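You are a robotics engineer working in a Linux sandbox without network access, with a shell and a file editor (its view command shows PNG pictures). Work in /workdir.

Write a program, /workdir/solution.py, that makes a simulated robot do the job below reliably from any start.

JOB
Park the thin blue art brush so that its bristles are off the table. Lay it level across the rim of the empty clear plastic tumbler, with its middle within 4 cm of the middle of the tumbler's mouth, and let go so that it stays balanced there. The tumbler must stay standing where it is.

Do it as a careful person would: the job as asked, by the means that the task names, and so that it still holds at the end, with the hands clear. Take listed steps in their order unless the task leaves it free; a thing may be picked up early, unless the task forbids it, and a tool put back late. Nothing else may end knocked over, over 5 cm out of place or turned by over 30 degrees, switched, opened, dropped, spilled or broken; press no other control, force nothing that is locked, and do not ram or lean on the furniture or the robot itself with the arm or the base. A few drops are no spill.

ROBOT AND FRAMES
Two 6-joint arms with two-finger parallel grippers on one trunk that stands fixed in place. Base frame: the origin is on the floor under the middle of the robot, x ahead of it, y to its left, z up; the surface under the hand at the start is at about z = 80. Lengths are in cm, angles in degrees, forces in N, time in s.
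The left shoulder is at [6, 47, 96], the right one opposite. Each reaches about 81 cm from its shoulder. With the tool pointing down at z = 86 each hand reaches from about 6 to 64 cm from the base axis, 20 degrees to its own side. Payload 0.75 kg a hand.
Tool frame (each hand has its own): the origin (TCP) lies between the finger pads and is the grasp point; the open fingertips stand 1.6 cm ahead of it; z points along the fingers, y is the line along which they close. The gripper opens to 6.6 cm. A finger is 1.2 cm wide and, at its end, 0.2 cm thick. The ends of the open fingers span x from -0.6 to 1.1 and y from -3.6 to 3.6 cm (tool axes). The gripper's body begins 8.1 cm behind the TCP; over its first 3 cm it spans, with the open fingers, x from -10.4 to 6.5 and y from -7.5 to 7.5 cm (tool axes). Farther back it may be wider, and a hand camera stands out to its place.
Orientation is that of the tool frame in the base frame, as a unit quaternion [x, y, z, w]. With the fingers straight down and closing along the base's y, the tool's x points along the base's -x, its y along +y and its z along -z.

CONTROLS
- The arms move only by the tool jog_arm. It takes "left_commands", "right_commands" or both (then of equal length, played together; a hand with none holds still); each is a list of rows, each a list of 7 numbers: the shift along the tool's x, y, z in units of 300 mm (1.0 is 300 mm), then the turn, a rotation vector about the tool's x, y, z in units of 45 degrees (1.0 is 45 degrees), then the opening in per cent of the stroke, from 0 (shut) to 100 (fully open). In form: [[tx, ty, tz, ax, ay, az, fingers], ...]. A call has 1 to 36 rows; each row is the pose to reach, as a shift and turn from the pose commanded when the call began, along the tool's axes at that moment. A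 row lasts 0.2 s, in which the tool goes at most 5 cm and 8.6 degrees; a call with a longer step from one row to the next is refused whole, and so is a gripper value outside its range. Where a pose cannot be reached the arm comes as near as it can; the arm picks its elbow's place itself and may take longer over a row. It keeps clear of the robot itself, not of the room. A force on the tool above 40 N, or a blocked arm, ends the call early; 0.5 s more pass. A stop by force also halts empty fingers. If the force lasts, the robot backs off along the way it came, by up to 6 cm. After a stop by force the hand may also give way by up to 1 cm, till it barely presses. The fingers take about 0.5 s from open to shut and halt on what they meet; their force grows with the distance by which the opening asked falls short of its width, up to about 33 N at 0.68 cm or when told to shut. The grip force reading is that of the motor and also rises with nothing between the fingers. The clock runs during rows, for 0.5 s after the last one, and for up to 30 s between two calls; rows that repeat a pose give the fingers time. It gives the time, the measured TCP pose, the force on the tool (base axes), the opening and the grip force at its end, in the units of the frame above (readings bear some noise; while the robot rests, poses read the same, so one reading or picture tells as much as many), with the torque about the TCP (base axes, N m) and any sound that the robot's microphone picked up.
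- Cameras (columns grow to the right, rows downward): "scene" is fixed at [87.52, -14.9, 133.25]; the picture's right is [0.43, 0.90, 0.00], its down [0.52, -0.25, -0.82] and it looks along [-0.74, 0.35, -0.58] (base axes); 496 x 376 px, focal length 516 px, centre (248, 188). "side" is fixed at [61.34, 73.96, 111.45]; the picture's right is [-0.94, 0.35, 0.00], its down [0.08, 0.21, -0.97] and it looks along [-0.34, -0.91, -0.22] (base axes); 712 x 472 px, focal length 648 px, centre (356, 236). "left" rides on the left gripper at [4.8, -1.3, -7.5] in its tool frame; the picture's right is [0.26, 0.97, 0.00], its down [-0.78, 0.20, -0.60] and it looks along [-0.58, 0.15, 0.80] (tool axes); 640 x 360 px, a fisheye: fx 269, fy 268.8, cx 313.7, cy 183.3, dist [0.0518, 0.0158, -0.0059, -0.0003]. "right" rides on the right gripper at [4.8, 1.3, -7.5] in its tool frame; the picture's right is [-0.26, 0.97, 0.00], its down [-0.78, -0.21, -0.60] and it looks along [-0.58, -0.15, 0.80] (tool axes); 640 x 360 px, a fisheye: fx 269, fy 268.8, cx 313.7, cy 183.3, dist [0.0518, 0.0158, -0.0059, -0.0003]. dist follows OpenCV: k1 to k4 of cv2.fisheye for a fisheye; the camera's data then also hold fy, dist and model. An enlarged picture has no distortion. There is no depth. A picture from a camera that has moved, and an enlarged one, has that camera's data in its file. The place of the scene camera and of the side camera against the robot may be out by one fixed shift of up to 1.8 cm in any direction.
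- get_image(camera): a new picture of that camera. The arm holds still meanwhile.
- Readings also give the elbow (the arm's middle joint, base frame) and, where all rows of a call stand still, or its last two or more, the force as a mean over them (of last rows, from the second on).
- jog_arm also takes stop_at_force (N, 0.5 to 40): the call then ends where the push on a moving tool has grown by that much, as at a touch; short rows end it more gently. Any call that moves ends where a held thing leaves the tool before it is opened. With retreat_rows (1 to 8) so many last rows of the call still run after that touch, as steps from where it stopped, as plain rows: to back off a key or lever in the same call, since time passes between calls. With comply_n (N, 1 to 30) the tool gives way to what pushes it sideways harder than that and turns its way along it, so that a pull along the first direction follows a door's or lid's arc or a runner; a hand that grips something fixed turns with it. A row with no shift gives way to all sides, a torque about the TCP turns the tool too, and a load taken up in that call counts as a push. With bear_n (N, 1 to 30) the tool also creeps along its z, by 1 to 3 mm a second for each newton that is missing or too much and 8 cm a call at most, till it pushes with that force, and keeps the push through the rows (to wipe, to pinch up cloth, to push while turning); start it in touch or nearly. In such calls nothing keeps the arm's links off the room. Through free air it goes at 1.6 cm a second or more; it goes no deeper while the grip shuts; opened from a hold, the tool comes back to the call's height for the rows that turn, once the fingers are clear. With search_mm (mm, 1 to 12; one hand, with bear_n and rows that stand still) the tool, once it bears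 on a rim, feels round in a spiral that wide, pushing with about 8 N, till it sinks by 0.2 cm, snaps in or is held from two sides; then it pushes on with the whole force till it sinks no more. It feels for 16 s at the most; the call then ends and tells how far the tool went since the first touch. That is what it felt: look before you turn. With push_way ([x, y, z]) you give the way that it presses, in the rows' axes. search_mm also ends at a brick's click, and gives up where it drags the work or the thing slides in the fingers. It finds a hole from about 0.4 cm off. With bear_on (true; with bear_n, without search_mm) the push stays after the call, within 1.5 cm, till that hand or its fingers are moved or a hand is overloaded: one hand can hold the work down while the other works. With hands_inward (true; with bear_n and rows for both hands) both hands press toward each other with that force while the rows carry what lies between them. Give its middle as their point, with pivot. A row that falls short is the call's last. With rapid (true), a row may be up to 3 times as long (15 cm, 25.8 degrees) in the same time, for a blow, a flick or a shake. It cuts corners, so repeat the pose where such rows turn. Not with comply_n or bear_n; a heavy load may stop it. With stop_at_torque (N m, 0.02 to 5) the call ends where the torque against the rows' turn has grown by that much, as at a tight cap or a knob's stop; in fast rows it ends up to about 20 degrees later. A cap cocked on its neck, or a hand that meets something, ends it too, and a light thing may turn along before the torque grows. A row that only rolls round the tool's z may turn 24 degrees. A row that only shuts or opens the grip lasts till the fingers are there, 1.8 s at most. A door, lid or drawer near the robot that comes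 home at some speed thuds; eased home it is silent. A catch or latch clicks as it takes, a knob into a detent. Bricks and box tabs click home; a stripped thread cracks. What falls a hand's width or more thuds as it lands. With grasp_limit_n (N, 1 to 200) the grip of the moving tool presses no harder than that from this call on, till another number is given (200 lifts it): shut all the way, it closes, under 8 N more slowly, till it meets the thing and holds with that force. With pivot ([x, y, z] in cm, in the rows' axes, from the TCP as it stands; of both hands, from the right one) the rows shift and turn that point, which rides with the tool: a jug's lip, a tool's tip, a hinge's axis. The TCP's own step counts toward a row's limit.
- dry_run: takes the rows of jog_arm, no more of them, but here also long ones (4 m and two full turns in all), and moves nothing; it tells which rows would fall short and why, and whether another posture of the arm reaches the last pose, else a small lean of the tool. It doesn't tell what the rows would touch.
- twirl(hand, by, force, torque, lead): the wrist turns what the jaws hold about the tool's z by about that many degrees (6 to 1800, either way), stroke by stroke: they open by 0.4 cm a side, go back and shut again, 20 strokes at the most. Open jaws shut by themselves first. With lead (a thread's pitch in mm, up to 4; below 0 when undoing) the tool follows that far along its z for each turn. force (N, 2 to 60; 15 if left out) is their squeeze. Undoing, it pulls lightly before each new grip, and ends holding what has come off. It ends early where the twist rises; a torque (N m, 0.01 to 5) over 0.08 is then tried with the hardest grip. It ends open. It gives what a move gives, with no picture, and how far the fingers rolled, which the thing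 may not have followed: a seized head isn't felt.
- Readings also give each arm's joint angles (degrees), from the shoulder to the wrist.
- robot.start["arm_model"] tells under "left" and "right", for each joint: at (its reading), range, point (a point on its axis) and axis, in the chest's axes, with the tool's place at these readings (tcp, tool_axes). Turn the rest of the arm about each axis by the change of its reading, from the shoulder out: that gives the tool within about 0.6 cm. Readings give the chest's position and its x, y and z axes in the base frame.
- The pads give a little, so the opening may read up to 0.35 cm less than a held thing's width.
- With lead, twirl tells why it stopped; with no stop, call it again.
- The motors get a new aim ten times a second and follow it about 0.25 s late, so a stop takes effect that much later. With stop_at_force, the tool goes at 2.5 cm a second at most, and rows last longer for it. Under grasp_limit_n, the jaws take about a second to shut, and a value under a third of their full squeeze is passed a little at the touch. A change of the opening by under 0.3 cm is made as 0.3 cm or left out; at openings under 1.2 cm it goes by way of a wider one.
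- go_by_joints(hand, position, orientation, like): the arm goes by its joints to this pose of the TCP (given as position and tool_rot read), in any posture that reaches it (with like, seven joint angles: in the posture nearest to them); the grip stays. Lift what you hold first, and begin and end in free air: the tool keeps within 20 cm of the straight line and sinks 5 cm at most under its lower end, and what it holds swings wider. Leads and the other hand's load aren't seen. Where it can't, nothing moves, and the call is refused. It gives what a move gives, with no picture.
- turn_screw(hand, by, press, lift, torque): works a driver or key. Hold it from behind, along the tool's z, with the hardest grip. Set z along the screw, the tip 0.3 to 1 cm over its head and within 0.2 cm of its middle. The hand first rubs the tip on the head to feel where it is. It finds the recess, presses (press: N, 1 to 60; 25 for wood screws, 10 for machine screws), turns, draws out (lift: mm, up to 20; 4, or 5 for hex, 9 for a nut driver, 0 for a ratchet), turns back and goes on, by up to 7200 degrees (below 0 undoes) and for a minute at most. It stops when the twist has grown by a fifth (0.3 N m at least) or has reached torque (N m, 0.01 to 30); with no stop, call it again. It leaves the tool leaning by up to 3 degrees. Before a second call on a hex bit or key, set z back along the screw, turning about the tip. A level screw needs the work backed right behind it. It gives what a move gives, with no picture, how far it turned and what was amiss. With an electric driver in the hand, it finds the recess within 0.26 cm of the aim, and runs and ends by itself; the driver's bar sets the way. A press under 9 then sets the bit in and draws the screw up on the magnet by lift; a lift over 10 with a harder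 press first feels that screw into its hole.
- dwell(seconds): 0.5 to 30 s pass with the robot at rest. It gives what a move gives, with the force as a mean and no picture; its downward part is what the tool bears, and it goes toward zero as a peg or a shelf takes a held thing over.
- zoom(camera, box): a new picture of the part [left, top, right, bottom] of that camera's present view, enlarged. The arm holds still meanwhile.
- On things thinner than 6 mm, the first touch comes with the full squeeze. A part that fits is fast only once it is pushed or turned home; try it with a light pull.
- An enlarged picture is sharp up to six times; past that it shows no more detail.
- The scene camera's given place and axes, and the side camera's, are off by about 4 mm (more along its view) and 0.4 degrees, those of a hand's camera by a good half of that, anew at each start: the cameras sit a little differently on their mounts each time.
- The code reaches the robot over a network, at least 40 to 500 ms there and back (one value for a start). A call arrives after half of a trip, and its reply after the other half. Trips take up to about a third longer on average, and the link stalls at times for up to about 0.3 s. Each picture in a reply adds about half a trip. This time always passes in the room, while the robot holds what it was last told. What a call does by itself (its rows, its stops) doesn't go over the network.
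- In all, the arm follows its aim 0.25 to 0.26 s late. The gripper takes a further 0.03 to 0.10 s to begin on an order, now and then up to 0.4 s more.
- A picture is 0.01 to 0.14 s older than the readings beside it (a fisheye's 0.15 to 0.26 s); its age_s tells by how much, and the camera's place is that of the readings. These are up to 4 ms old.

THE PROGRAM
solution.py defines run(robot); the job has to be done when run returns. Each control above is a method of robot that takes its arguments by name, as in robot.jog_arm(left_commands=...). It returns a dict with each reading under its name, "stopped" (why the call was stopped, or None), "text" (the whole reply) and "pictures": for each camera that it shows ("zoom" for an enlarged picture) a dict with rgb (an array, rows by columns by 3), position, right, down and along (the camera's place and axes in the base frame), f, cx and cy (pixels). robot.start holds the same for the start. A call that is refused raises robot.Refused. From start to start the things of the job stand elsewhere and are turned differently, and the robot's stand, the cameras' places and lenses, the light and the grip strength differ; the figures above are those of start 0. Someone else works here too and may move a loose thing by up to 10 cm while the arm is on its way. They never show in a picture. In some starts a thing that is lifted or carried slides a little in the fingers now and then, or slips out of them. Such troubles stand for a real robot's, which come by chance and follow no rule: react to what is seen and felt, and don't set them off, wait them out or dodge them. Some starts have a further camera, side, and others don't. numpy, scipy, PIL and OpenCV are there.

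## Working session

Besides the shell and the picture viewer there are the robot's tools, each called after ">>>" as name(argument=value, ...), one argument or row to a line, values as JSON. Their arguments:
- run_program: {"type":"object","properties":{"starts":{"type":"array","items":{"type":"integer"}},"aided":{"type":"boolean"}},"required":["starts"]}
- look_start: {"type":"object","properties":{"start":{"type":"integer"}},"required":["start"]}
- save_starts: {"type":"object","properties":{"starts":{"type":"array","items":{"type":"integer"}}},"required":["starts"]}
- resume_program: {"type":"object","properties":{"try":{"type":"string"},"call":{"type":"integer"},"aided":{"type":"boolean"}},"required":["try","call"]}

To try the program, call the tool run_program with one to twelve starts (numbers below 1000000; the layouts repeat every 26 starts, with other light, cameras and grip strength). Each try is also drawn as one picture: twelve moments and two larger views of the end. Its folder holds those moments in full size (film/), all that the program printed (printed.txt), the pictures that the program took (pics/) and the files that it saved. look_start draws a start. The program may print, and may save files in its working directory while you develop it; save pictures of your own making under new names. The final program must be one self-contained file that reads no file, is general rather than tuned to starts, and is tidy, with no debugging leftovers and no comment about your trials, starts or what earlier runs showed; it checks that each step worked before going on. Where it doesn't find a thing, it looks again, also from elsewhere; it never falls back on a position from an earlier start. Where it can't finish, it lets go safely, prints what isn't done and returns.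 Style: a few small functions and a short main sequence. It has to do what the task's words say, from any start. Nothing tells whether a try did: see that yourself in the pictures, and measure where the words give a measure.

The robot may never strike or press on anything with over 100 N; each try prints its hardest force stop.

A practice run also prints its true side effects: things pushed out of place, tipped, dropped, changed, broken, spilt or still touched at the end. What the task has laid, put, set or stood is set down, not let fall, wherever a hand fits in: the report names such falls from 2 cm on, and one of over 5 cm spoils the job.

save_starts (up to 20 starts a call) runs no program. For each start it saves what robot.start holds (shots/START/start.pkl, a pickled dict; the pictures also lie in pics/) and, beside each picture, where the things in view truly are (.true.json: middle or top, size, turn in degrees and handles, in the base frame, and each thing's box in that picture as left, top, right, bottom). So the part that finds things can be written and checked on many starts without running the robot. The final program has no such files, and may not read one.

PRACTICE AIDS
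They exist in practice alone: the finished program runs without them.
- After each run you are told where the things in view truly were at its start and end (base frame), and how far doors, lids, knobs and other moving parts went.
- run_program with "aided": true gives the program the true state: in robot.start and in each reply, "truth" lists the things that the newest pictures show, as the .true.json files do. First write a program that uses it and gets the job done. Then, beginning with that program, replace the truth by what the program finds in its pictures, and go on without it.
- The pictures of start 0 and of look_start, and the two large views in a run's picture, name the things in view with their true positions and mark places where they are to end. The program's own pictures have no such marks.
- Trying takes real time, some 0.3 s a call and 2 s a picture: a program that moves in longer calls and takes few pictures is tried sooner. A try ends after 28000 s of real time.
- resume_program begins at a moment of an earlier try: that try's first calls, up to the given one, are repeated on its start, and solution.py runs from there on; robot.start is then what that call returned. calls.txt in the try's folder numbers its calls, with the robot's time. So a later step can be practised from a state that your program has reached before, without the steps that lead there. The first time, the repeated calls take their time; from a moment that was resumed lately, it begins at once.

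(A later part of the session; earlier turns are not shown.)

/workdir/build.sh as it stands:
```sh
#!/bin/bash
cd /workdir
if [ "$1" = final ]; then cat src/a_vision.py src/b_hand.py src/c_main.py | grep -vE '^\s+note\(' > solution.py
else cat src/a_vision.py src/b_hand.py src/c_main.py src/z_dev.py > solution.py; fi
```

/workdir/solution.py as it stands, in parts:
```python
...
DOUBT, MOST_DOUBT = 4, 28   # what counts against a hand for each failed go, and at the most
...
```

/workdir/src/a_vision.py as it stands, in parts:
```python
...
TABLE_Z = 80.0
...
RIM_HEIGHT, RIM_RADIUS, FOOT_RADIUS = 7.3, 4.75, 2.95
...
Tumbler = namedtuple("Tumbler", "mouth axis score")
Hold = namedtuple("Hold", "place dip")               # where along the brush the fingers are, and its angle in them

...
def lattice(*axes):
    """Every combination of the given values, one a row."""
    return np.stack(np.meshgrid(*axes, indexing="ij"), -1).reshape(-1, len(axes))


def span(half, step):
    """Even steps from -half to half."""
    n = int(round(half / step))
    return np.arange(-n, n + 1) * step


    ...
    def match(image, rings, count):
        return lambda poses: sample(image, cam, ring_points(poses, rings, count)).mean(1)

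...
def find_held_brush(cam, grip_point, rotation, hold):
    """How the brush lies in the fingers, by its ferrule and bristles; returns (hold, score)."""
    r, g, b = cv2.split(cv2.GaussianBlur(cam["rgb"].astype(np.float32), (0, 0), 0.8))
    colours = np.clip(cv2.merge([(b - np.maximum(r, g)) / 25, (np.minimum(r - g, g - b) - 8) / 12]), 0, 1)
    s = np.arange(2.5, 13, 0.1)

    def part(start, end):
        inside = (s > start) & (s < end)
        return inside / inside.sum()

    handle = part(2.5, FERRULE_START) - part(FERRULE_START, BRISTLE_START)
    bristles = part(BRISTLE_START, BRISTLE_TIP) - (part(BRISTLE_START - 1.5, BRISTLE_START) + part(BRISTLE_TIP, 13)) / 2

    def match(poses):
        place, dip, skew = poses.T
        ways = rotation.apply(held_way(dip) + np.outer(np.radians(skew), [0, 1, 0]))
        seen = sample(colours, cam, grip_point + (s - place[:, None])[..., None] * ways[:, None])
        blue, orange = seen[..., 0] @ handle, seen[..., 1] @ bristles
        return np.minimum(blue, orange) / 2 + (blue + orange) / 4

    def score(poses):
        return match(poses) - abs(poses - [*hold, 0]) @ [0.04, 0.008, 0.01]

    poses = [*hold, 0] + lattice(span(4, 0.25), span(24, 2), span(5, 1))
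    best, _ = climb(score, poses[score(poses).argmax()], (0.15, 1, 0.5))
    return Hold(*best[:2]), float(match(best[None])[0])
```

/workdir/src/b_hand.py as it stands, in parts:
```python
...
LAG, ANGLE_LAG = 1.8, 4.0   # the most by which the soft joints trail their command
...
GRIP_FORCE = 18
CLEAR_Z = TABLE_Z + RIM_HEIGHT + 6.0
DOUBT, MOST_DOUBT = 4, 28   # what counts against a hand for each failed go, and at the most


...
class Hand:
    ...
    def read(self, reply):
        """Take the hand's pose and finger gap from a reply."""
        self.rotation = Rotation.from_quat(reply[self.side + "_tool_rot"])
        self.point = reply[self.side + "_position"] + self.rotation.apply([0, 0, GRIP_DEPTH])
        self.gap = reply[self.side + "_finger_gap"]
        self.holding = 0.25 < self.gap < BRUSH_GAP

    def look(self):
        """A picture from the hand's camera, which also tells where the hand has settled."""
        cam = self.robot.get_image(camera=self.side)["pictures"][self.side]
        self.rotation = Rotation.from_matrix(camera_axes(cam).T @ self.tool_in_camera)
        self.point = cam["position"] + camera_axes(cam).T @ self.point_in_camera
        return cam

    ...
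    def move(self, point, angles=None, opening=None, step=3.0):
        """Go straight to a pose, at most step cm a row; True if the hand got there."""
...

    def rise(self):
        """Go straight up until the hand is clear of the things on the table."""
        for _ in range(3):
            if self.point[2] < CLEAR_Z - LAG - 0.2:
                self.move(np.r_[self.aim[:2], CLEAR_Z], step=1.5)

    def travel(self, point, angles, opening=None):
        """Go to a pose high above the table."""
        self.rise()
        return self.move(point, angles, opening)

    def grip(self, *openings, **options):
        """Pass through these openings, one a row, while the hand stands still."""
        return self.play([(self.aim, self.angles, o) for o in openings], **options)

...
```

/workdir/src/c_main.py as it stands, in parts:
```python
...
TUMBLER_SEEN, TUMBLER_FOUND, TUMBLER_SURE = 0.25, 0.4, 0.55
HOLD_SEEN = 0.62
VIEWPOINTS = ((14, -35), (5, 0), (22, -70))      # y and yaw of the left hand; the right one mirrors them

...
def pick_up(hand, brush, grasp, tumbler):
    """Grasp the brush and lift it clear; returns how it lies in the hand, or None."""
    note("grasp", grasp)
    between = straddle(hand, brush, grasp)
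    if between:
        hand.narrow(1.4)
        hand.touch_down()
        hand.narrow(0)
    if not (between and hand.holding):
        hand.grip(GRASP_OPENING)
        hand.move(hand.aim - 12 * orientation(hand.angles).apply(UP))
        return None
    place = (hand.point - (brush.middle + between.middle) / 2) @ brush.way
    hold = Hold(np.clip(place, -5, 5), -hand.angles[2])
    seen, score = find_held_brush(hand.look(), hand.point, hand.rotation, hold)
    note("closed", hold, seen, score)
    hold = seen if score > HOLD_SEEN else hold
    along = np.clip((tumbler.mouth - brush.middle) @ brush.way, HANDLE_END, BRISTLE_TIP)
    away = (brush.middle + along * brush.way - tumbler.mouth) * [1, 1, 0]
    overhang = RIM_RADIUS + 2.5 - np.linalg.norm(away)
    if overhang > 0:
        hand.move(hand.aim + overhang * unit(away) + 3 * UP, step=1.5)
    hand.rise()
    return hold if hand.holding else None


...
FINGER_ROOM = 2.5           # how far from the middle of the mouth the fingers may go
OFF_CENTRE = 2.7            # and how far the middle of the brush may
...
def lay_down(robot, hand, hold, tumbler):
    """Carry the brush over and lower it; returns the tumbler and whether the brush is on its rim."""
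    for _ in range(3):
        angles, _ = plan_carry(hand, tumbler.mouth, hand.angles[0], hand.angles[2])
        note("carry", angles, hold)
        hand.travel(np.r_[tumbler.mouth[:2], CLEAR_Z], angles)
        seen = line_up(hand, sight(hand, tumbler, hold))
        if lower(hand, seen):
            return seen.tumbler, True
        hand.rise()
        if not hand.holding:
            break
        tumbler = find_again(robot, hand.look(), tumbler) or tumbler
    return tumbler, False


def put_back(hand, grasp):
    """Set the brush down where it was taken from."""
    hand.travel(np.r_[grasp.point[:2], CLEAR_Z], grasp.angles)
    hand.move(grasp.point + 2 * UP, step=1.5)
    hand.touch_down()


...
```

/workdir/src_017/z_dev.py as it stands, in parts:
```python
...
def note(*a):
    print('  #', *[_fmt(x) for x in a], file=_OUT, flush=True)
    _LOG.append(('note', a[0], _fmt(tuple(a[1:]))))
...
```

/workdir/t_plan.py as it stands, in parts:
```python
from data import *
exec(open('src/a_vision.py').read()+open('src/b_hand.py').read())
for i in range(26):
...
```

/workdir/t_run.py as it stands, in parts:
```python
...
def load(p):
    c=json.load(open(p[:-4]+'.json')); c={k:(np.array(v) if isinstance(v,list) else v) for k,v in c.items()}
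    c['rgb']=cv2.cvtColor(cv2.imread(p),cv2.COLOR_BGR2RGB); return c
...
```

```bash
cd /workdir && python3 - <<'E'
def anysub(old,new):
    hits=[p for p in ('src/a_vision.py','src/b_hand.py','src/c_main.py') if old in open(p).read()]
    assert len(hits)==1,(old,hits)
    s=open(hits[0]).read(); assert s.count(old)==1,old
    open(hits[0],'w').write(s.replace(old,new))
anysub('''Hold = namedtuple("Hold", "place dip")               # where along the brush the fingers are, and its angle in them''',
       '''Hold = namedtuple("Hold", "place dip score")         # where along the brush the fingers are, and its angle in them''')
anysub('''    """How the brush lies in the fingers, by its ferrule and bristles; returns (hold, score)."""''',
       '''    """How the brush lies in the fingers, by its ferrule and bristles, starting from the hold expected."""''')
anysub('''    def score(poses):
        return match(poses) - abs(poses - [*hold, 0]) @ [0.04, 0.008, 0.01]

    poses = [*hold, 0] + lattice(span(4, 0.25), span(24, 2), span(5, 1))
''','''    def score(poses):
        return match(poses) - abs(poses - expected) @ [0.04, 0.008, 0.01]

    expected = np.array([hold.place, hold.dip, 0])
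    poses = expected + lattice(span(4, 0.25), span(24, 2), span(5, 1))
''')
anysub('''    return Hold(*best[:2]), float(match(best[None])[0])''','''    return Hold(*best[:2], float(match(best[None])[0]))''')
anysub('''CLEAR_Z = TABLE_Z + RIM_HEIGHT + 6.0
''','''CLEAR_Z = TABLE_Z + RIM_HEIGHT + 6.0
CARRY_Z = CLEAR_Z + 3.0
''')
anysub('''    def rise(self):
        """Go straight up until the hand is clear of the things on the table."""
        for _ in range(3):
            if self.point[2] < CLEAR_Z - LAG - 0.2:
                self.move(np.r_[self.aim[:2], CLEAR_Z], step=1.5)
''','''    def rise(self, height=CLEAR_Z):
        """Go straight up until the hand is clear of the things on the table."""
        for _ in range(3):
            if self.point[2] < height - LAG - 0.2:
                self.move(np.r_[self.aim[:2], height], step=1.5)
''')
anysub('''    def grip(self, *openings, **options):
''','''    def carry(self, place, angles):
        """Go above a place in an arch that clears the tumbler even if the brush tips in the fingers."""
        self.rise(CARRY_Z)
        self.move(np.r_[place[:2], CARRY_Z], angles)
        self.move(np.r_[place[:2], CLEAR_Z], step=1.5)

    def grip(self, *openings, **options):
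''')
anysub('HOLD_SEEN = 0.62\n','HOLD_LOST, HOLD_SEEN = 0.3, 0.62\n')
anysub('''    hold = Hold(np.clip(place, -5, 5), -hand.angles[2])
    seen, score = find_held_brush(hand.look(), hand.point, hand.rotation, hold)
    note("closed", hold, seen, score)
    hold = seen if score > HOLD_SEEN else hold
''','''    hold = Hold(np.clip(place, -5, 5), -hand.angles[2], 0.0)
    seen = find_held_brush(hand.look(), hand.point, hand.rotation, hold)
    note("closed", hold[:2], seen[:2], seen.score)
    hold = seen if seen.score > HOLD_SEEN else hold
''')
anysub('''        hand.travel(np.r_[tumbler.mouth[:2], CLEAR_Z], angles)
''','''        hand.carry(tumbler.mouth, angles)
''')
anysub('''    hand.travel(np.r_[grasp.point[:2], CLEAR_Z], grasp.angles)
''','''    hand.carry(grasp.point, grasp.angles)
''')
E
sed -n '/^def sight/,/^def line_up/p' src/c_main.py
```

```text
def sight(hand, tumbler, hold):
    """How the held brush stands to the rim, by the hand's camera; None if either is lost."""
    cam = hand.look()
    tumbler = find_tumbler(cam, tumbler.mouth, (4, 4))
    seen, score = find_held_brush(cam, hand.point, hand.rotation, hold)
    if score > HOLD_SEEN and (abs(seen.place - hold.place) > 1 or abs(seen.dip - hold.dip) > 9):
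        hold = seen
    way = hand.rotation.apply(held_way(hold.dip))
    off = hand.point - np.clip(hold.place, -FINGER_ROOM, FINGER_ROOM) * way - tumbler.mouth
    height = off @ tumbler.axis
    note("lay", tumbler, height - RESTING_HEIGHT, off - height * tumbler.axis, np.degrees(way @ tumbler.axis), seen, score)
    if not hand.holding or tumbler.score < TUMBLER_SEEN or abs(hold.place) > FINGER_ROOM + OFF_CENTRE:
        return None
    return Sight(tumbler, hold, height - RESTING_HEIGHT, off - height * tumbler.axis,
                 np.degrees(np.arcsin(way @ tumbler.axis)))


def line_up(hand, seen):
```

```bash
cd /workdir && python3 - <<'E'
p='src/c_main.py'; s=open(p).read()
def sub(old,new):
    global s
    assert s.count(old)==1,old
    s=s.replace(old,new)
sub('''    seen, score = find_held_brush(cam, hand.point, hand.rotation, hold)
    if score > HOLD_SEEN and (abs(seen.place - hold.place) > 1 or abs(seen.dip - hold.dip) > 9):
        hold = seen
''','''    seen = find_held_brush(cam, hand.point, hand.rotation, hold)
    if seen.score > HOLD_SEEN and (abs(seen.place - hold.place) > 1 or abs(seen.dip - hold.dip) > 9):
        hold = seen
    # Bristles that were in view and are gone have tipped down behind the fingers.
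    tipped = hold.score > HOLD_SEEN and seen.score < HOLD_LOST
''')
sub('''np.degrees(way @ tumbler.axis), seen, score)''','''np.degrees(way @ tumbler.axis), seen[:2], seen.score)''')
sub('''    if not hand.holding or tumbler.score < TUMBLER_SEEN or abs(hold.place) > FINGER_ROOM + OFF_CENTRE:''',
    '''    if tipped or not hand.holding or tumbler.score < TUMBLER_SEEN or abs(hold.place) > FINGER_ROOM + OFF_CENTRE:''')
open(p,'w').write(s)
E
cat > src/x_tipped.py <<'E'

# ---- experiment: on the first grasp, end up with the brush tipped ~32 degrees in the fingers
_plan, _pick, _back, _lay = plan_grasp, pick_up, put_back, lay_down
_S = dict(done=False, now=False)
def pick_up(hand, brush, grasp, tumbler):
    if _S['done']: return _pick(hand, brush, grasp, tumbler)
    g = grasp._replace(angles=np.r_[grasp.angles[:2], -28.0])
    hold = _pick(hand, brush, g, tumbler)
    if hold:
        _S['done'] = True
        hand.rise(CARRY_Z)
        hand.move(hand.aim, np.r_[hand.angles[:2], 6.0])
        note('fault tipped', hold)
        hold = Hold(hold.place, -6.0, 0.85)
    return hold
def put_back(hand, grasp):
    note('put back'); _back(hand, grasp._replace(angles=np.r_[grasp.angles[:2], 6.0]))
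E
./build.sh && cat src/x_tipped.py >> solution.py && python3 -c "import ast;ast.parse(open('solution.py').read())"
```

```text
(no output)
```

>>> run_program(
  starts=[136,132,120,121,122,123],
  aided=true,
)

```text
start 136: the program ran to its end; ended at 79 s after 51 calls; force stops 0; side effects: none; picture: runs/024_start136/film.png
truly, at the start (base frame, cm): art brush middle [34.5, 5.7, 80.5], turned 55.0 degrees; plastic tumbler middle [52.4, 5.8, 83.6], turned 6.0 degrees; orange-tipped cup-g stirring stick middle [73.4, 17.3, 85.6], turned 99.0 degrees; paint cup middle [73.1, 18.9, 83.7], turned -90.0 degrees; paint cup middle [72.1, 10.3, 83.7], turned -90.0 degrees; pink-tipped cup-p stirring stick middle [74.0, 27.8, 85.6], turned 132.0 degrees; paint cup middle [72.8, 29.1, 83.7], turned -90.0 degrees; pink-tipped cup-g stirring stick middle [70.8, 3.9, 85.4], turned -12.0 degrees; orange-tipped cup-l stirring stick middle [71.6, -2.9, 85.4], turned -9.0 degrees; yellow-tipped cup-p stirring stick middle [74.4, 34.9, 85.4], turned 36.0 degrees; paint cup middle [72.3, 3.6, 83.7], turned -90.0 degrees; pink-tipped cup-l stirring stick middle [73.2, -17.5, 85.6], turned -93.0 degrees; paint cup middle [73.2, -10.0, 83.7], turned -90.0 degrees; yellow-tipped cup-l stirring stick middle [74.4, -9.2, 85.4], turned -147.0 degrees; paint cup middle [73.1, -3.1, 83.7], turned -90.0 degrees
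truly, at the end (base frame, cm): art brush middle [51.5, 5.3, 87.7], turned 68.0 degrees; plastic tumbler middle [52.1, 6.3, 83.6], turned 7.0 degrees
Done: the brush lies across the tumbler's rim.

start 132: the program ran to its end; ended at 173 s after 85 calls; force stops 0; side effects: none; picture: runs/024_start132/film.png
truly, at the start (base frame, cm): art brush middle [34.5, 19.0, 80.5], turned 90.0 degrees; plastic tumbler middle [44.9, 9.3, 83.6], turned -147.0 degrees; pink-tipped cup-g stirring stick middle [65.8, 3.9, 85.4], turned -12.0 degrees; orange-tipped cup-l stirring stick middle [66.6, -2.9, 85.4], turned -9.0 degrees; paint cup middle [67.3, 3.6, 83.7], turned -90.0 degrees; paint cup middle [68.1, -3.1, 83.7], turned -90.0 degrees; pink-tipped cup-p stirring stick middle [69.0, 27.8, 85.6], turned 132.0 degrees; paint cup middle [67.1, 10.3, 83.7], turned -90.0 degrees; paint cup middle [68.2, -10.0, 83.7], turned -90.0 degrees; yellow-tipped cup-l stirring stick middle [69.4, -9.2, 85.4], turned -147.0 degrees; paint cup middle [67.8, 29.0, 83.7], turned -90.0 degrees
truly, at the end (base frame, cm): art brush middle [45.3, 9.4, 87.7], turned 91.0 degrees; plastic tumbler middle [44.9, 9.3, 83.6], turned -147.0 degrees
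Done: the brush lies across the tumbler's rim.

start 120: the program ran to its end; ended at 168 s after 87 calls; force stops 0; side effects: none; picture: runs/024_start120/film.png
truly, at the start (base frame, cm): art brush middle [36.5, 1.9, 80.5], turned 90.0 degrees; plastic tumbler middle [44.3, -6.5, 83.6], turned -11.0 degrees; orange-tipped cup-g stirring stick middle [68.4, 12.2, 85.6], turned 99.0 degrees; paint cup middle [67.1, 5.3, 83.7], turned -90.0 degrees; pink-tipped cup-g stirring stick middle [65.8, -1.1, 85.4], turned -12.0 degrees; paint cup middle [68.1, 13.9, 83.7], turned -90.0 degrees; pink-tipped cup-p stirring stick middle [69.0, 22.8, 85.6], turned 132.0 degrees; paint cup middle [67.8, 24.0, 83.7], turned -90.0 degrees; paint cup middle [67.3, -1.4, 83.7], turned -90.0 degrees; orange-tipped cup-l stirring stick middle [66.6, -7.9, 85.4], turned -9.0 degrees; yellow-tipped cup-p stirring stick middle [69.4, 29.9, 85.4], turned 36.0 degrees; paint cup middle [68.1, -8.1, 83.7], turned -90.0 degrees; paint cup middle [70.6, 30.8, 83.7], turned -90.0 degrees; pink-tipped cup-l stirring stick middle [68.2, -22.5, 85.6], turned -93.0 degrees
truly, at the end (base frame, cm): art brush middle [44.3, -7.3, 87.7], turned 94.0 degrees; plastic tumbler middle [44.3, -6.6, 83.6], turned -11.0 degrees
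Done: the brush lies across the tumbler's rim.

start 121: the program ran to its end; ended at 350 s after 158 calls; force stops 0; side effects: none; picture: runs/024_start121/film.png
truly, at the start (base frame, cm): art brush middle [42.4, 5.5, 80.5], turned 174.0 degrees; plastic tumbler middle [45.6, -10.7, 83.6], turned -175.0 degrees; orange-tipped cup-l stirring stick middle [66.6, -12.9, 85.4], turned -9.0 degrees; pink-tipped cup-l stirring stick middle [68.2, -27.5, 85.6], turned -93.0 degrees; paint cup middle [68.2, -20.0, 83.7], turned -90.0 degrees; yellow-tipped cup-l stirring stick middle [69.4, -19.2, 85.4], turned -147.0 degrees; pink-tipped cup-g stirring stick middle [65.8, -6.1, 85.4], turned -12.0 degrees; paint cup middle [68.1, -29.2, 83.7], turned -90.0 degrees; paint cup middle [68.1, -13.1, 83.7], turned -90.0 degrees; orange-tipped cup-a stirring stick middle [67.5, -36.1, 85.6], turned -108.0 degrees; paint cup middle [67.0, -37.7, 83.7], turned -90.0 degrees; paint cup middle [67.3, -6.4, 83.7], turned -90.0 degrees; paint cup middle [67.1, 0.3, 83.7], turned -90.0 degrees; yellow-tipped cup-a stirring stick middle [68.4, -44.8, 85.6], turned -114.0 degrees; paint cup middle [67.8, -46.3, 83.7], turned -90.0 degrees
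truly, at the end (base frame, cm): art brush middle [45.7, -10.3, 87.7], turned -144.0 degrees; plastic tumbler middle [45.6, -10.6, 83.6], turned -174.0 degrees
Done: the brush lies across the tumbler's rim.

start 122: the program ran to its end; ended at 165 s after 91 calls; force stops 0; side effects: none; picture: runs/024_start122/film.png
truly, at the start (base frame, cm): art brush middle [37.4, -1.3, 80.5], turned 74.0 degrees; plastic tumbler middle [49.0, -3.2, 83.6], turned 81.0 degrees; pink-tipped cup-g stirring stick middle [65.8, -1.1, 85.4], turned -12.0 degrees; orange-tipped cup-g stirring stick middle [68.4, 12.2, 85.6], turned 99.0 degrees; paint cup middle [67.1, 5.3, 83.7], turned -90.0 degrees; paint cup middle [68.1, 13.9, 83.7], turned -90.0 degrees; paint cup middle [67.3, -1.4, 83.7], turned -90.0 degrees; pink-tipped cup-p stirring stick middle [69.0, 22.8, 85.6], turned 132.0 degrees; paint cup middle [67.8, 24.0, 83.7], turned -90.0 degrees; orange-tipped cup-l stirring stick middle [66.6, -7.9, 85.4], turned -9.0 degrees; pink-tipped cup-l stirring stick middle [68.2, -22.5, 85.6], turned -93.0 degrees; yellow-tipped cup-p stirring stick middle [69.4, 29.9, 85.4], turned 36.0 degrees; paint cup middle [68.1, -8.1, 83.7], turned -90.0 degrees; paint cup middle [68.2, -15.0, 83.7], turned -90.0 degrees; yellow-tipped cup-l stirring stick middle [69.4, -14.2, 85.4], turned -147.0 degrees; paint cup middle [68.1, -24.2, 83.7], turned -90.0 degrees
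truly, at the end (base frame, cm): art brush middle [49.0, -3.8, 87.7], turned 58.0 degrees; plastic tumbler middle [49.0, -3.2, 83.6], turned 81.0 degrees
Done: the brush lies across the tumbler's rim.

start 123: the program ran to its end; ended at 187 s after 85 calls; force stops 0; side effects: none; picture: runs/024_start123/film.png
truly, at the start (base frame, cm): art brush middle [44.4, -12.9, 80.5], turned 19.0 degrees; plastic tumbler middle [44.3, 7.6, 83.6], turned 92.0 degrees; pink-tipped cup-l stirring stick middle [68.2, -22.5, 85.6], turned -93.0 degrees; orange-tipped cup-a stirring stick middle [67.5, -31.1, 85.6], turned -108.0 degrees; paint cup middle [68.1, -24.2, 83.7], turned -90.0 degrees; paint cup middle [67.0, -32.7, 83.7], turned -90.0 degrees; orange-tipped cup-g stirring stick middle [68.4, 12.3, 85.6], turned 99.0 degrees; paint cup middle [68.1, 13.9, 83.7], turned -90.0 degrees; paint cup middle [68.2, -15.0, 83.7], turned -90.0 degrees; yellow-tipped cup-l stirring stick middle [69.4, -14.2, 85.4], turned -147.0 degrees; orange-tipped cup-l stirring stick middle [66.6, -7.9, 85.4], turned -9.0 degrees; pink-tipped cup-p stirring stick middle [69.0, 22.8, 85.6], turned 132.0 degrees; paint cup middle [67.8, 24.1, 83.7], turned -90.0 degrees; paint cup middle [67.1, 5.3, 83.7], turned -90.0 degrees; pink-tipped cup-g stirring stick middle [65.8, -1.1, 85.4], turned -12.0 degrees; yellow-tipped cup-a stirring stick middle [68.5, -39.8, 85.6], turned -114.0 degrees
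truly, at the end (base frame, cm): art brush middle [43.7, 7.7, 87.6], turned -45.0 degrees; plastic tumbler middle [44.3, 7.6, 83.6], turned 92.0 degrees
Done: the brush lies across the tumbler's rim.
```

```bash
cd /workdir && python3 rep.py 024 | cut -c1-260; for s in 136 121; do echo == $s; grep -E "# (closed|fault|put back|carry|lay|grasp|opened)|img (left|right)|stopped" runs/024_start$s/out.txt | sed -E 's/# lay \(\[[^]]*\] \[[^]]*\]/lay T/; s/pla \[/T[/' | cut -c1-135 | head -$([ $s = 136 ] && echo 40 || echo 95); done
```

```text
024_start120 off 0.7 z 87.7 Tmove 0.1 t168 surv 2 high 2 grasp 2 carry 4 lay 10 rests 5 G -5 -28,-5 0 C -6 6,-3 6,-3 6,-6 -0 Tmin 0.58 | Done: the brush lies across th
024_start121 off 0.3 z 87.7 Tmove 0.1 t350 surv 6 high 6 grasp 6 carry 4 lay 7 rests 5 G -10 -28,-10 -28,-10 -28,0 -28,0 -28,0 0 C 44 6,44 6,44 6,42 0 Tmin 0.66 | Done: the brush lies across th
024_start122 off 0.6 z 87.7 Tmove 0.0 t165 surv 2 high 2 grasp 2 carry 4 lay 10 rests 5 G 0 -28,0 5 C -21 6,-20 6,-20 6,-33 5 Tmin 0.64 | Done: the brush lies across th
024_start123 off 0.6 z 87.6 Tmove 0.0 t186 surv 2 high 2 grasp 2 carry 4 lay 8 rests 5 G 0 -28,0 0 C 30 6,33 6,32 6,32 -0 Tmin 0.63 | Done: the brush lies across th
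024_start132 off 0.4 z 87.7 Tmove 0.0 t173 surv 2 high 2 grasp 2 carry 4 lay 7 rests 5 G 0 -28,0 0 C 0 6,0 6,0 6,0 0 Tmin 0.51 | Done: the brush lies across th
024_start136 off 1.2 z 87.7 Tmove 0.6 t79 surv 1 high 1 grasp 1 carry 2 lay 9 rests 2 G 0 -28 C -20 6,-20 9 Tmin 0.58 | Done: the brush lies across th
== 136
  img left art [34.5, 5.7, 80.5] y55.0 z[80.0, 81.0] T[52.4, 5.8, 83.6] y6.0 z[80.0, 87.3]
  # grasp ([34.55 4.40 80.45] [58.50 0.00 -28.00] 6.21 0.00)
  img left art [34.5, 5.7, 80.5] y55.0 z[80.0, 81.0] T[52.4, 5.8, 83.6] y6.0 z[80.0, 87.3]
  img left art [34.5, 5.7, 80.5] y55.0 z[80.0, 81.0] T[52.4, 5.8, 83.6] y6.0 z[80.0, 87.3]
  img left art [35.3, 5.2, 80.5] y58.0 z[79.7, 81.2] T[52.4, 5.8, 83.6] y6.0 z[80.0, 87.3]
  # closed (0.51 28.00) (-0.51 30.00) 0.40
  # fault tipped (0.51 28.00 0.00)
  # carry [58.74 -19.50 6.00] (0.51 -6.00 0.85)
  img left art [52.9, 6.7, 92.7] y45.0 z[86.2, 99.3] T[52.4, 5.8, 83.6] y6.0 z[80.0, 87.3]
  lay T 0.69) 5.65 [-0.36 0.28 -0.02] 2.54 (0.72 -21.12) 0.38
  img left art [53.2, 6.3, 90.7] y44.0 z[83.7, 97.6] T[52.4, 5.8, 83.6] y6.0 z[80.0, 87.3]
  lay T 0.67) 3.55 [-0.09 -0.05 0.00] 0.26 (0.36 -23.25) 0.31
  img left art [53.5, 6.3, 88.5] y50.0 z[84.8, 92.1] T[52.4, 5.9, 83.6] y6.0 z[79.9, 87.2]
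  lay T 0.58) 0.85 [1.05 1.03 -0.06] -17.62 (-1.15 13.62) 0.90
  img left art [53.1, 6.6, 91.3] y51.0 z[88.2, 94.5] T[52.3, 5.8, 83.6] y7.0 z[80.0, 87.3]
  # carry [68.05 -19.50 8.54] (0.51 -6.00 0.85)
  img left art [53.0, 6.0, 91.7] y61.0 z[88.5, 94.8] T[52.3, 5.8, 83.6] y7.0 z[80.0, 87.3]
  lay T 0.73) 4.06 [0.86 1.03 -0.05] -16.23 (-1.53 12.00) 0.82
  img left art [51.8, 5.7, 92.4] y67.0 z[91.3, 93.4] T[52.3, 5.8, 83.6] y7.0 z[80.0, 87.3]
  lay T 0.64) 4.80 [-0.28 0.61 -0.03] -2.13 (-1.85 13.50) 0.74
  img left art [51.8, 5.5, 91.5] y68.0 z[90.1, 93.0] T[52.3, 5.8, 83.6] y7.0 z[80.0, 87.3]
  lay T 0.69) 3.99 [-0.51 0.40 -0.03] 0.39 (-1.53 12.00) 0.69
  img left art [51.8, 5.4, 88.0] y68.0 z[86.5, 89.4] T[52.3, 5.9, 83.6] y7.0 z[80.0, 87.2]
  lay T 0.66) 0.37 [-0.45 0.34 -0.02] 1.06 (-1.53 11.75) 0.65
  img left art [51.8, 5.3, 87.8] y67.0 z[86.7, 88.9] T[52.3, 6.0, 83.6] y7.0 z[79.9, 87.2]
  lay T 0.64) 0.30 [-0.44 0.12 -0.02] 0.71 (-1.54 12.62) 0.64
  img left art [51.8, 5.4, 87.4] y66.0 z[86.6, 88.2] T[52.3, 6.2, 83.5] y6.0 z[79.9, 87.1]
  lay T 0.62) 0.10 [-0.44 -0.08 -0.01] 0.44 (-1.55 16.25) 0.62
  img left art [51.5, 5.3, 87.7] y68.0 z[86.8, 88.5] T[52.1, 6.3, 83.6] y7.0 z[80.0, 87.3]
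  # opened 12
  img left art [51.5, 5.3, 87.7] y68.0 z[86.8, 88.5] T[52.1, 6.3, 83.6] y7.0 z[80.0, 87.3]
== 121
  img right art [42.4, 5.5, 80.5] y174.0 z[79.9, 81.2] T[45.6, -10.7, 83.6] y-175.0 z[80.0, 87.3]
  # grasp ([41.06 5.02 80.45] [177.00 -10.00 -28.00] 3.46 2.73)
  img right art [42.4, 5.5, 80.5] y174.0 z[79.9, 81.2] T[45.6, -10.7, 83.6] y-175.0 z[80.0, 87.3]
  img right art [42.4, 5.5, 80.5] y174.0 z[79.9, 81.2] T[45.6, -10.7, 83.6] y-175.0 z[80.0, 87.3]
  img right art [42.4, 5.5, 80.5] y174.0 z[79.9, 81.2] T[45.6, -10.7, 83.6] y-175.0 z[80.0, 87.3]
  # grasp ([41.06 5.02 80.45] [177.00 -10.00 -28.00] 3.45 2.73)
  img right art [42.4, 5.5, 80.5] y174.0 z[79.9, 81.2] T[45.6, -10.7, 83.6] y-175.0 z[80.0, 87.3]
  img right art [42.4, 5.5, 80.5] y174.0 z[79.9, 81.2] T[45.6, -10.7, 83.6] y-175.0 z[80.0, 87.3]
  img right art [42.4, 5.5, 80.5] y174.0 z[79.9, 81.2] T[45.6, -10.7, 83.6] y-175.0 z[80.0, 87.3]
  # grasp ([41.06 5.02 80.45] [177.00 -10.00 -28.00] 3.45 2.73)
  img right art [42.4, 5.5, 80.5] y174.0 z[79.9, 81.2] T[45.6, -10.7, 83.6] y-175.0 z[80.0, 87.3]
  img right art [42.4, 5.5, 80.5] y174.0 z[79.9, 81.2] T[45.6, -10.7, 83.6] y-175.0 z[80.0, 87.3]
  img left art [42.4, 5.5, 80.5] y174.0 z[79.9, 81.2] T[45.6, -10.7, 83.6] y-175.0 z[80.0, 87.3]
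  # grasp ([41.60 4.42 80.45] [175.50 0.00 -28.00] 4.40 0.03)
  img left art [41.0, 7.5, 80.5] y173.0 z[80.0, 81.0] T[45.6, -10.7, 83.6] y-175.0 z[80.0, 87.3]
  img left art [37.1, 13.4, 80.5] y161.0 z[80.0, 81.0] T[45.6, -10.7, 83.6] y-175.0 z[80.0, 87.3]
  img left art [37.1, 13.4, 80.5] y161.0 z[80.0, 81.0] T[45.6, -10.7, 83.6] y-175.0 z[80.0, 87.3]
  # grasp ([36.52 12.28 80.45] [162.00 0.00 -28.00] 12.59 0.02)
  img left art [37.1, 13.4, 80.5] y161.0 z[80.0, 81.0] T[45.6, -10.7, 83.6] y-175.0 z[80.0, 87.3]
  img left art [37.1, 13.4, 80.5] y161.0 z[80.0, 81.0] T[45.6, -10.7, 83.6] y-175.0 z[80.0, 87.3]
  img left art [36.8, 12.7, 80.5] y159.0 z[79.9, 81.1] T[45.6, -10.7, 83.6] y-175.0 z[80.0, 87.3]
  # closed (0.55 28.00) (3.27 24.75) 0.42
  # fault tipped (0.55 28.00 0.00)
  # carry [-141.07 43.50 6.00] (0.55 -6.00 0.85)
  img left art [45.8, -10.5, 93.7] y-109.0 z[87.1, 100.2] T[45.6, -10.7, 83.6] y-175.0 z[80.0, 87.3]
  lay T 0.76) 6.03 [0.28 0.30 -0.02] -2.39 (0.55 -6.00) -0.00
  img left art [45.8, -10.5, 93.6] y-109.0 z[87.1, 100.2] T[45.6, -10.7, 83.6] y-175.0 z[80.0, 87.3]
  # carry [-140.95 43.50 6.00] (0.55 -6.00 0.85)
  img left art [45.9, -10.9, 93.5] y-109.0 z[86.9, 100.1] T[45.6, -10.7, 83.6] y-175.0 z[80.0, 87.3]
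  lay T 0.68) 5.86 [0.49 -0.08 -0.00] -2.29 (0.53 -6.00) -0.00
  img left art [45.9, -10.9, 93.4] y-109.0 z[86.9, 100.0] T[45.6, -10.7, 83.6] y-175.0 z[80.0, 87.3]
  # carry [-140.95 43.50 6.00] (0.55 -6.00 0.85)
  img left art [46.0, -11.0, 93.6] y-109.0 z[87.1, 100.2] T[45.6, -10.7, 83.6] y-175.0 z[80.0, 87.3]
  lay T 0.69) 5.97 [0.48 -0.16 -0.00] -2.39 (0.45 -6.00) 0.00
  img left art [46.0, -10.9, 93.6] y-109.0 z[87.0, 100.1] T[45.6, -10.7, 83.6] y-175.0 z[80.0, 87.3]
  # put back
  img left art [37.7, 12.0, 80.5] y159.0 z[79.9, 81.1] T[45.6, -10.7, 83.6] y-175.0 z[80.0, 87.3]
  # opened 12
  img left art [37.7, 12.0, 80.5] y159.0 z[79.9, 81.1] T[45.6, -10.7, 83.6] y-175.0 z[80.0, 87.3]
  img left art [37.7, 12.0, 80.5] y159.0 z[79.9, 81.1] T[45.6, -10.7, 83.6] y-175.0 z[80.0, 87.3]
  # grasp ([37.13 10.78 80.45] [160.50 0.00 0.00] 11.10 0.02)
  img left art [37.7, 12.0, 80.5] y159.0 z[79.9, 81.1] T[45.6, -10.7, 83.6] y-175.0 z[80.0, 87.3]
  img left art [37.7, 12.0, 80.5] y159.0 z[79.9, 81.1] T[45.6, -10.7, 83.6] y-175.0 z[80.0, 87.3]
  img left art [37.5, 11.5, 80.5] y158.0 z[79.8, 81.1] T[45.6, -10.7, 83.6] y-175.0 z[80.0, 87.3]
  # closed (0.24 -0.00) (-0.58 1.37) 0.91
  # carry [-141.09 42.00 0.00] (-0.58 1.37 0.91)
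  img left art [45.2, -10.9, 93.5] y-141.0 z[92.1, 94.9] T[45.6, -10.7, 83.6] y-175.0 z[80.0, 87.3]
  lay T 0.73) 5.79 [-0.80 -0.56 0.04] -3.06 (-0.62 2.75) 0.91
  img left art [45.7, -10.6, 90.8] y-143.0 z[89.9, 91.8] T[45.6, -10.7, 83.6] y-175.0 z[80.0, 87.3]
  lay T 0.66) 3.14 [-0.33 -0.29 0.02] -1.05 (-0.62 2.75) 0.88
  img left art [45.7, -10.6, 88.3] y-143.0 z[87.4, 89.2] T[45.6, -10.7, 83.6] y-175.0 z[80.0, 87.3]
  lay T 0.73) 0.56 [-0.34 -0.27 0.02] -0.78 (-0.62 2.75) 0.87
  img left art [45.7, -10.6, 87.8] y-143.0 z[86.9, 88.8] T[45.6, -10.7, 83.6] y-175.0 z[80.0, 87.3]
  lay T 0.73) 0.02 [-0.31 -0.31 0.02] -0.74 (-0.65 2.87) 0.87
  img left art [45.7, -10.3, 87.8] y-144.0 z[87.1, 88.4] T[45.6, -10.5, 83.7] y-174.0 z[79.9, 87.5]
  # opened 12
  img left art [45.7, -10.3, 87.7] y-144.0 z[87.0, 88.4] T[45.6, -10.6, 83.6] y-174.0 z[80.0, 87.3]
```

```bash
cd /workdir && python3 - <<'E'
p='src/c_main.py'; s=open(p).read()
def sub(old,new):
    global s
    assert s.count(old)==1,old
    s=s.replace(old,new)
sub('HOLD_LOST, HOLD_SEEN = 0.3, 0.62\n','HOLD_SEEN = 0.62\n')
sub('seen.score < HOLD_LOST','seen.score < hold.score / 2')
open(p,'w').write(s)
E
python3 - <<'E'
import pickle,itertools
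D=pickle.load(open('/tmp/held.pkl','rb')); out=[]
for run,g in itertools.groupby(D,key=lambda x:x['run']):
    g=list(g)
    for i,x in enumerate(g):
        if x['kind']=='closed':
            lays=list(itertools.takewhile(lambda y:y['kind']=='lay',g[i+1:]))
            top=max([x['score']]+[y['score'] for y in lays])
            if lays and top>.62: out.append((round(min(y['score'] for y in lays)/top,2),run))
print(len(out),sorted(out)[:8])
E
cat > src/x_other.py <<'E'

# ---- experiment: distrust the hand that would have been chosen
_rank = rank_hands
_S = dict(done=False)
def rank_hands(hands, brush, tumbler):
    if not _S['done']:
        _S['done'] = True
        _rank(hands, brush, tumbler)[0].doubt = MOST_DOUBT
    r = _rank(hands, brush, tumbler); print(r[0].side, end=' ')
    return r
E
./build.sh && cat src/x_other.py >> solution.py && python3 -c "import ast;ast.parse(open('solution.py').read())"; python3 -c "
for s in (131,158,162,163,164,165,168,169,177,159,166,178): print(s,s%26,end='; ')"
```

```text
59 [(0.14, '023_start136'), (0.66, '014_start49'), (0.67, '015_start56'), (0.7, '014_start47'), (0.73, '014_start50'), (0.75, '023_start147'), (0.77, '017_start71'), (0.78, '017_start65')]
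131 1; 158 2; 162 6; 163 7; 164 8; 165 9; 168 12; 169 13; 177 21; 159 3; 166 10; 178 22; 
```

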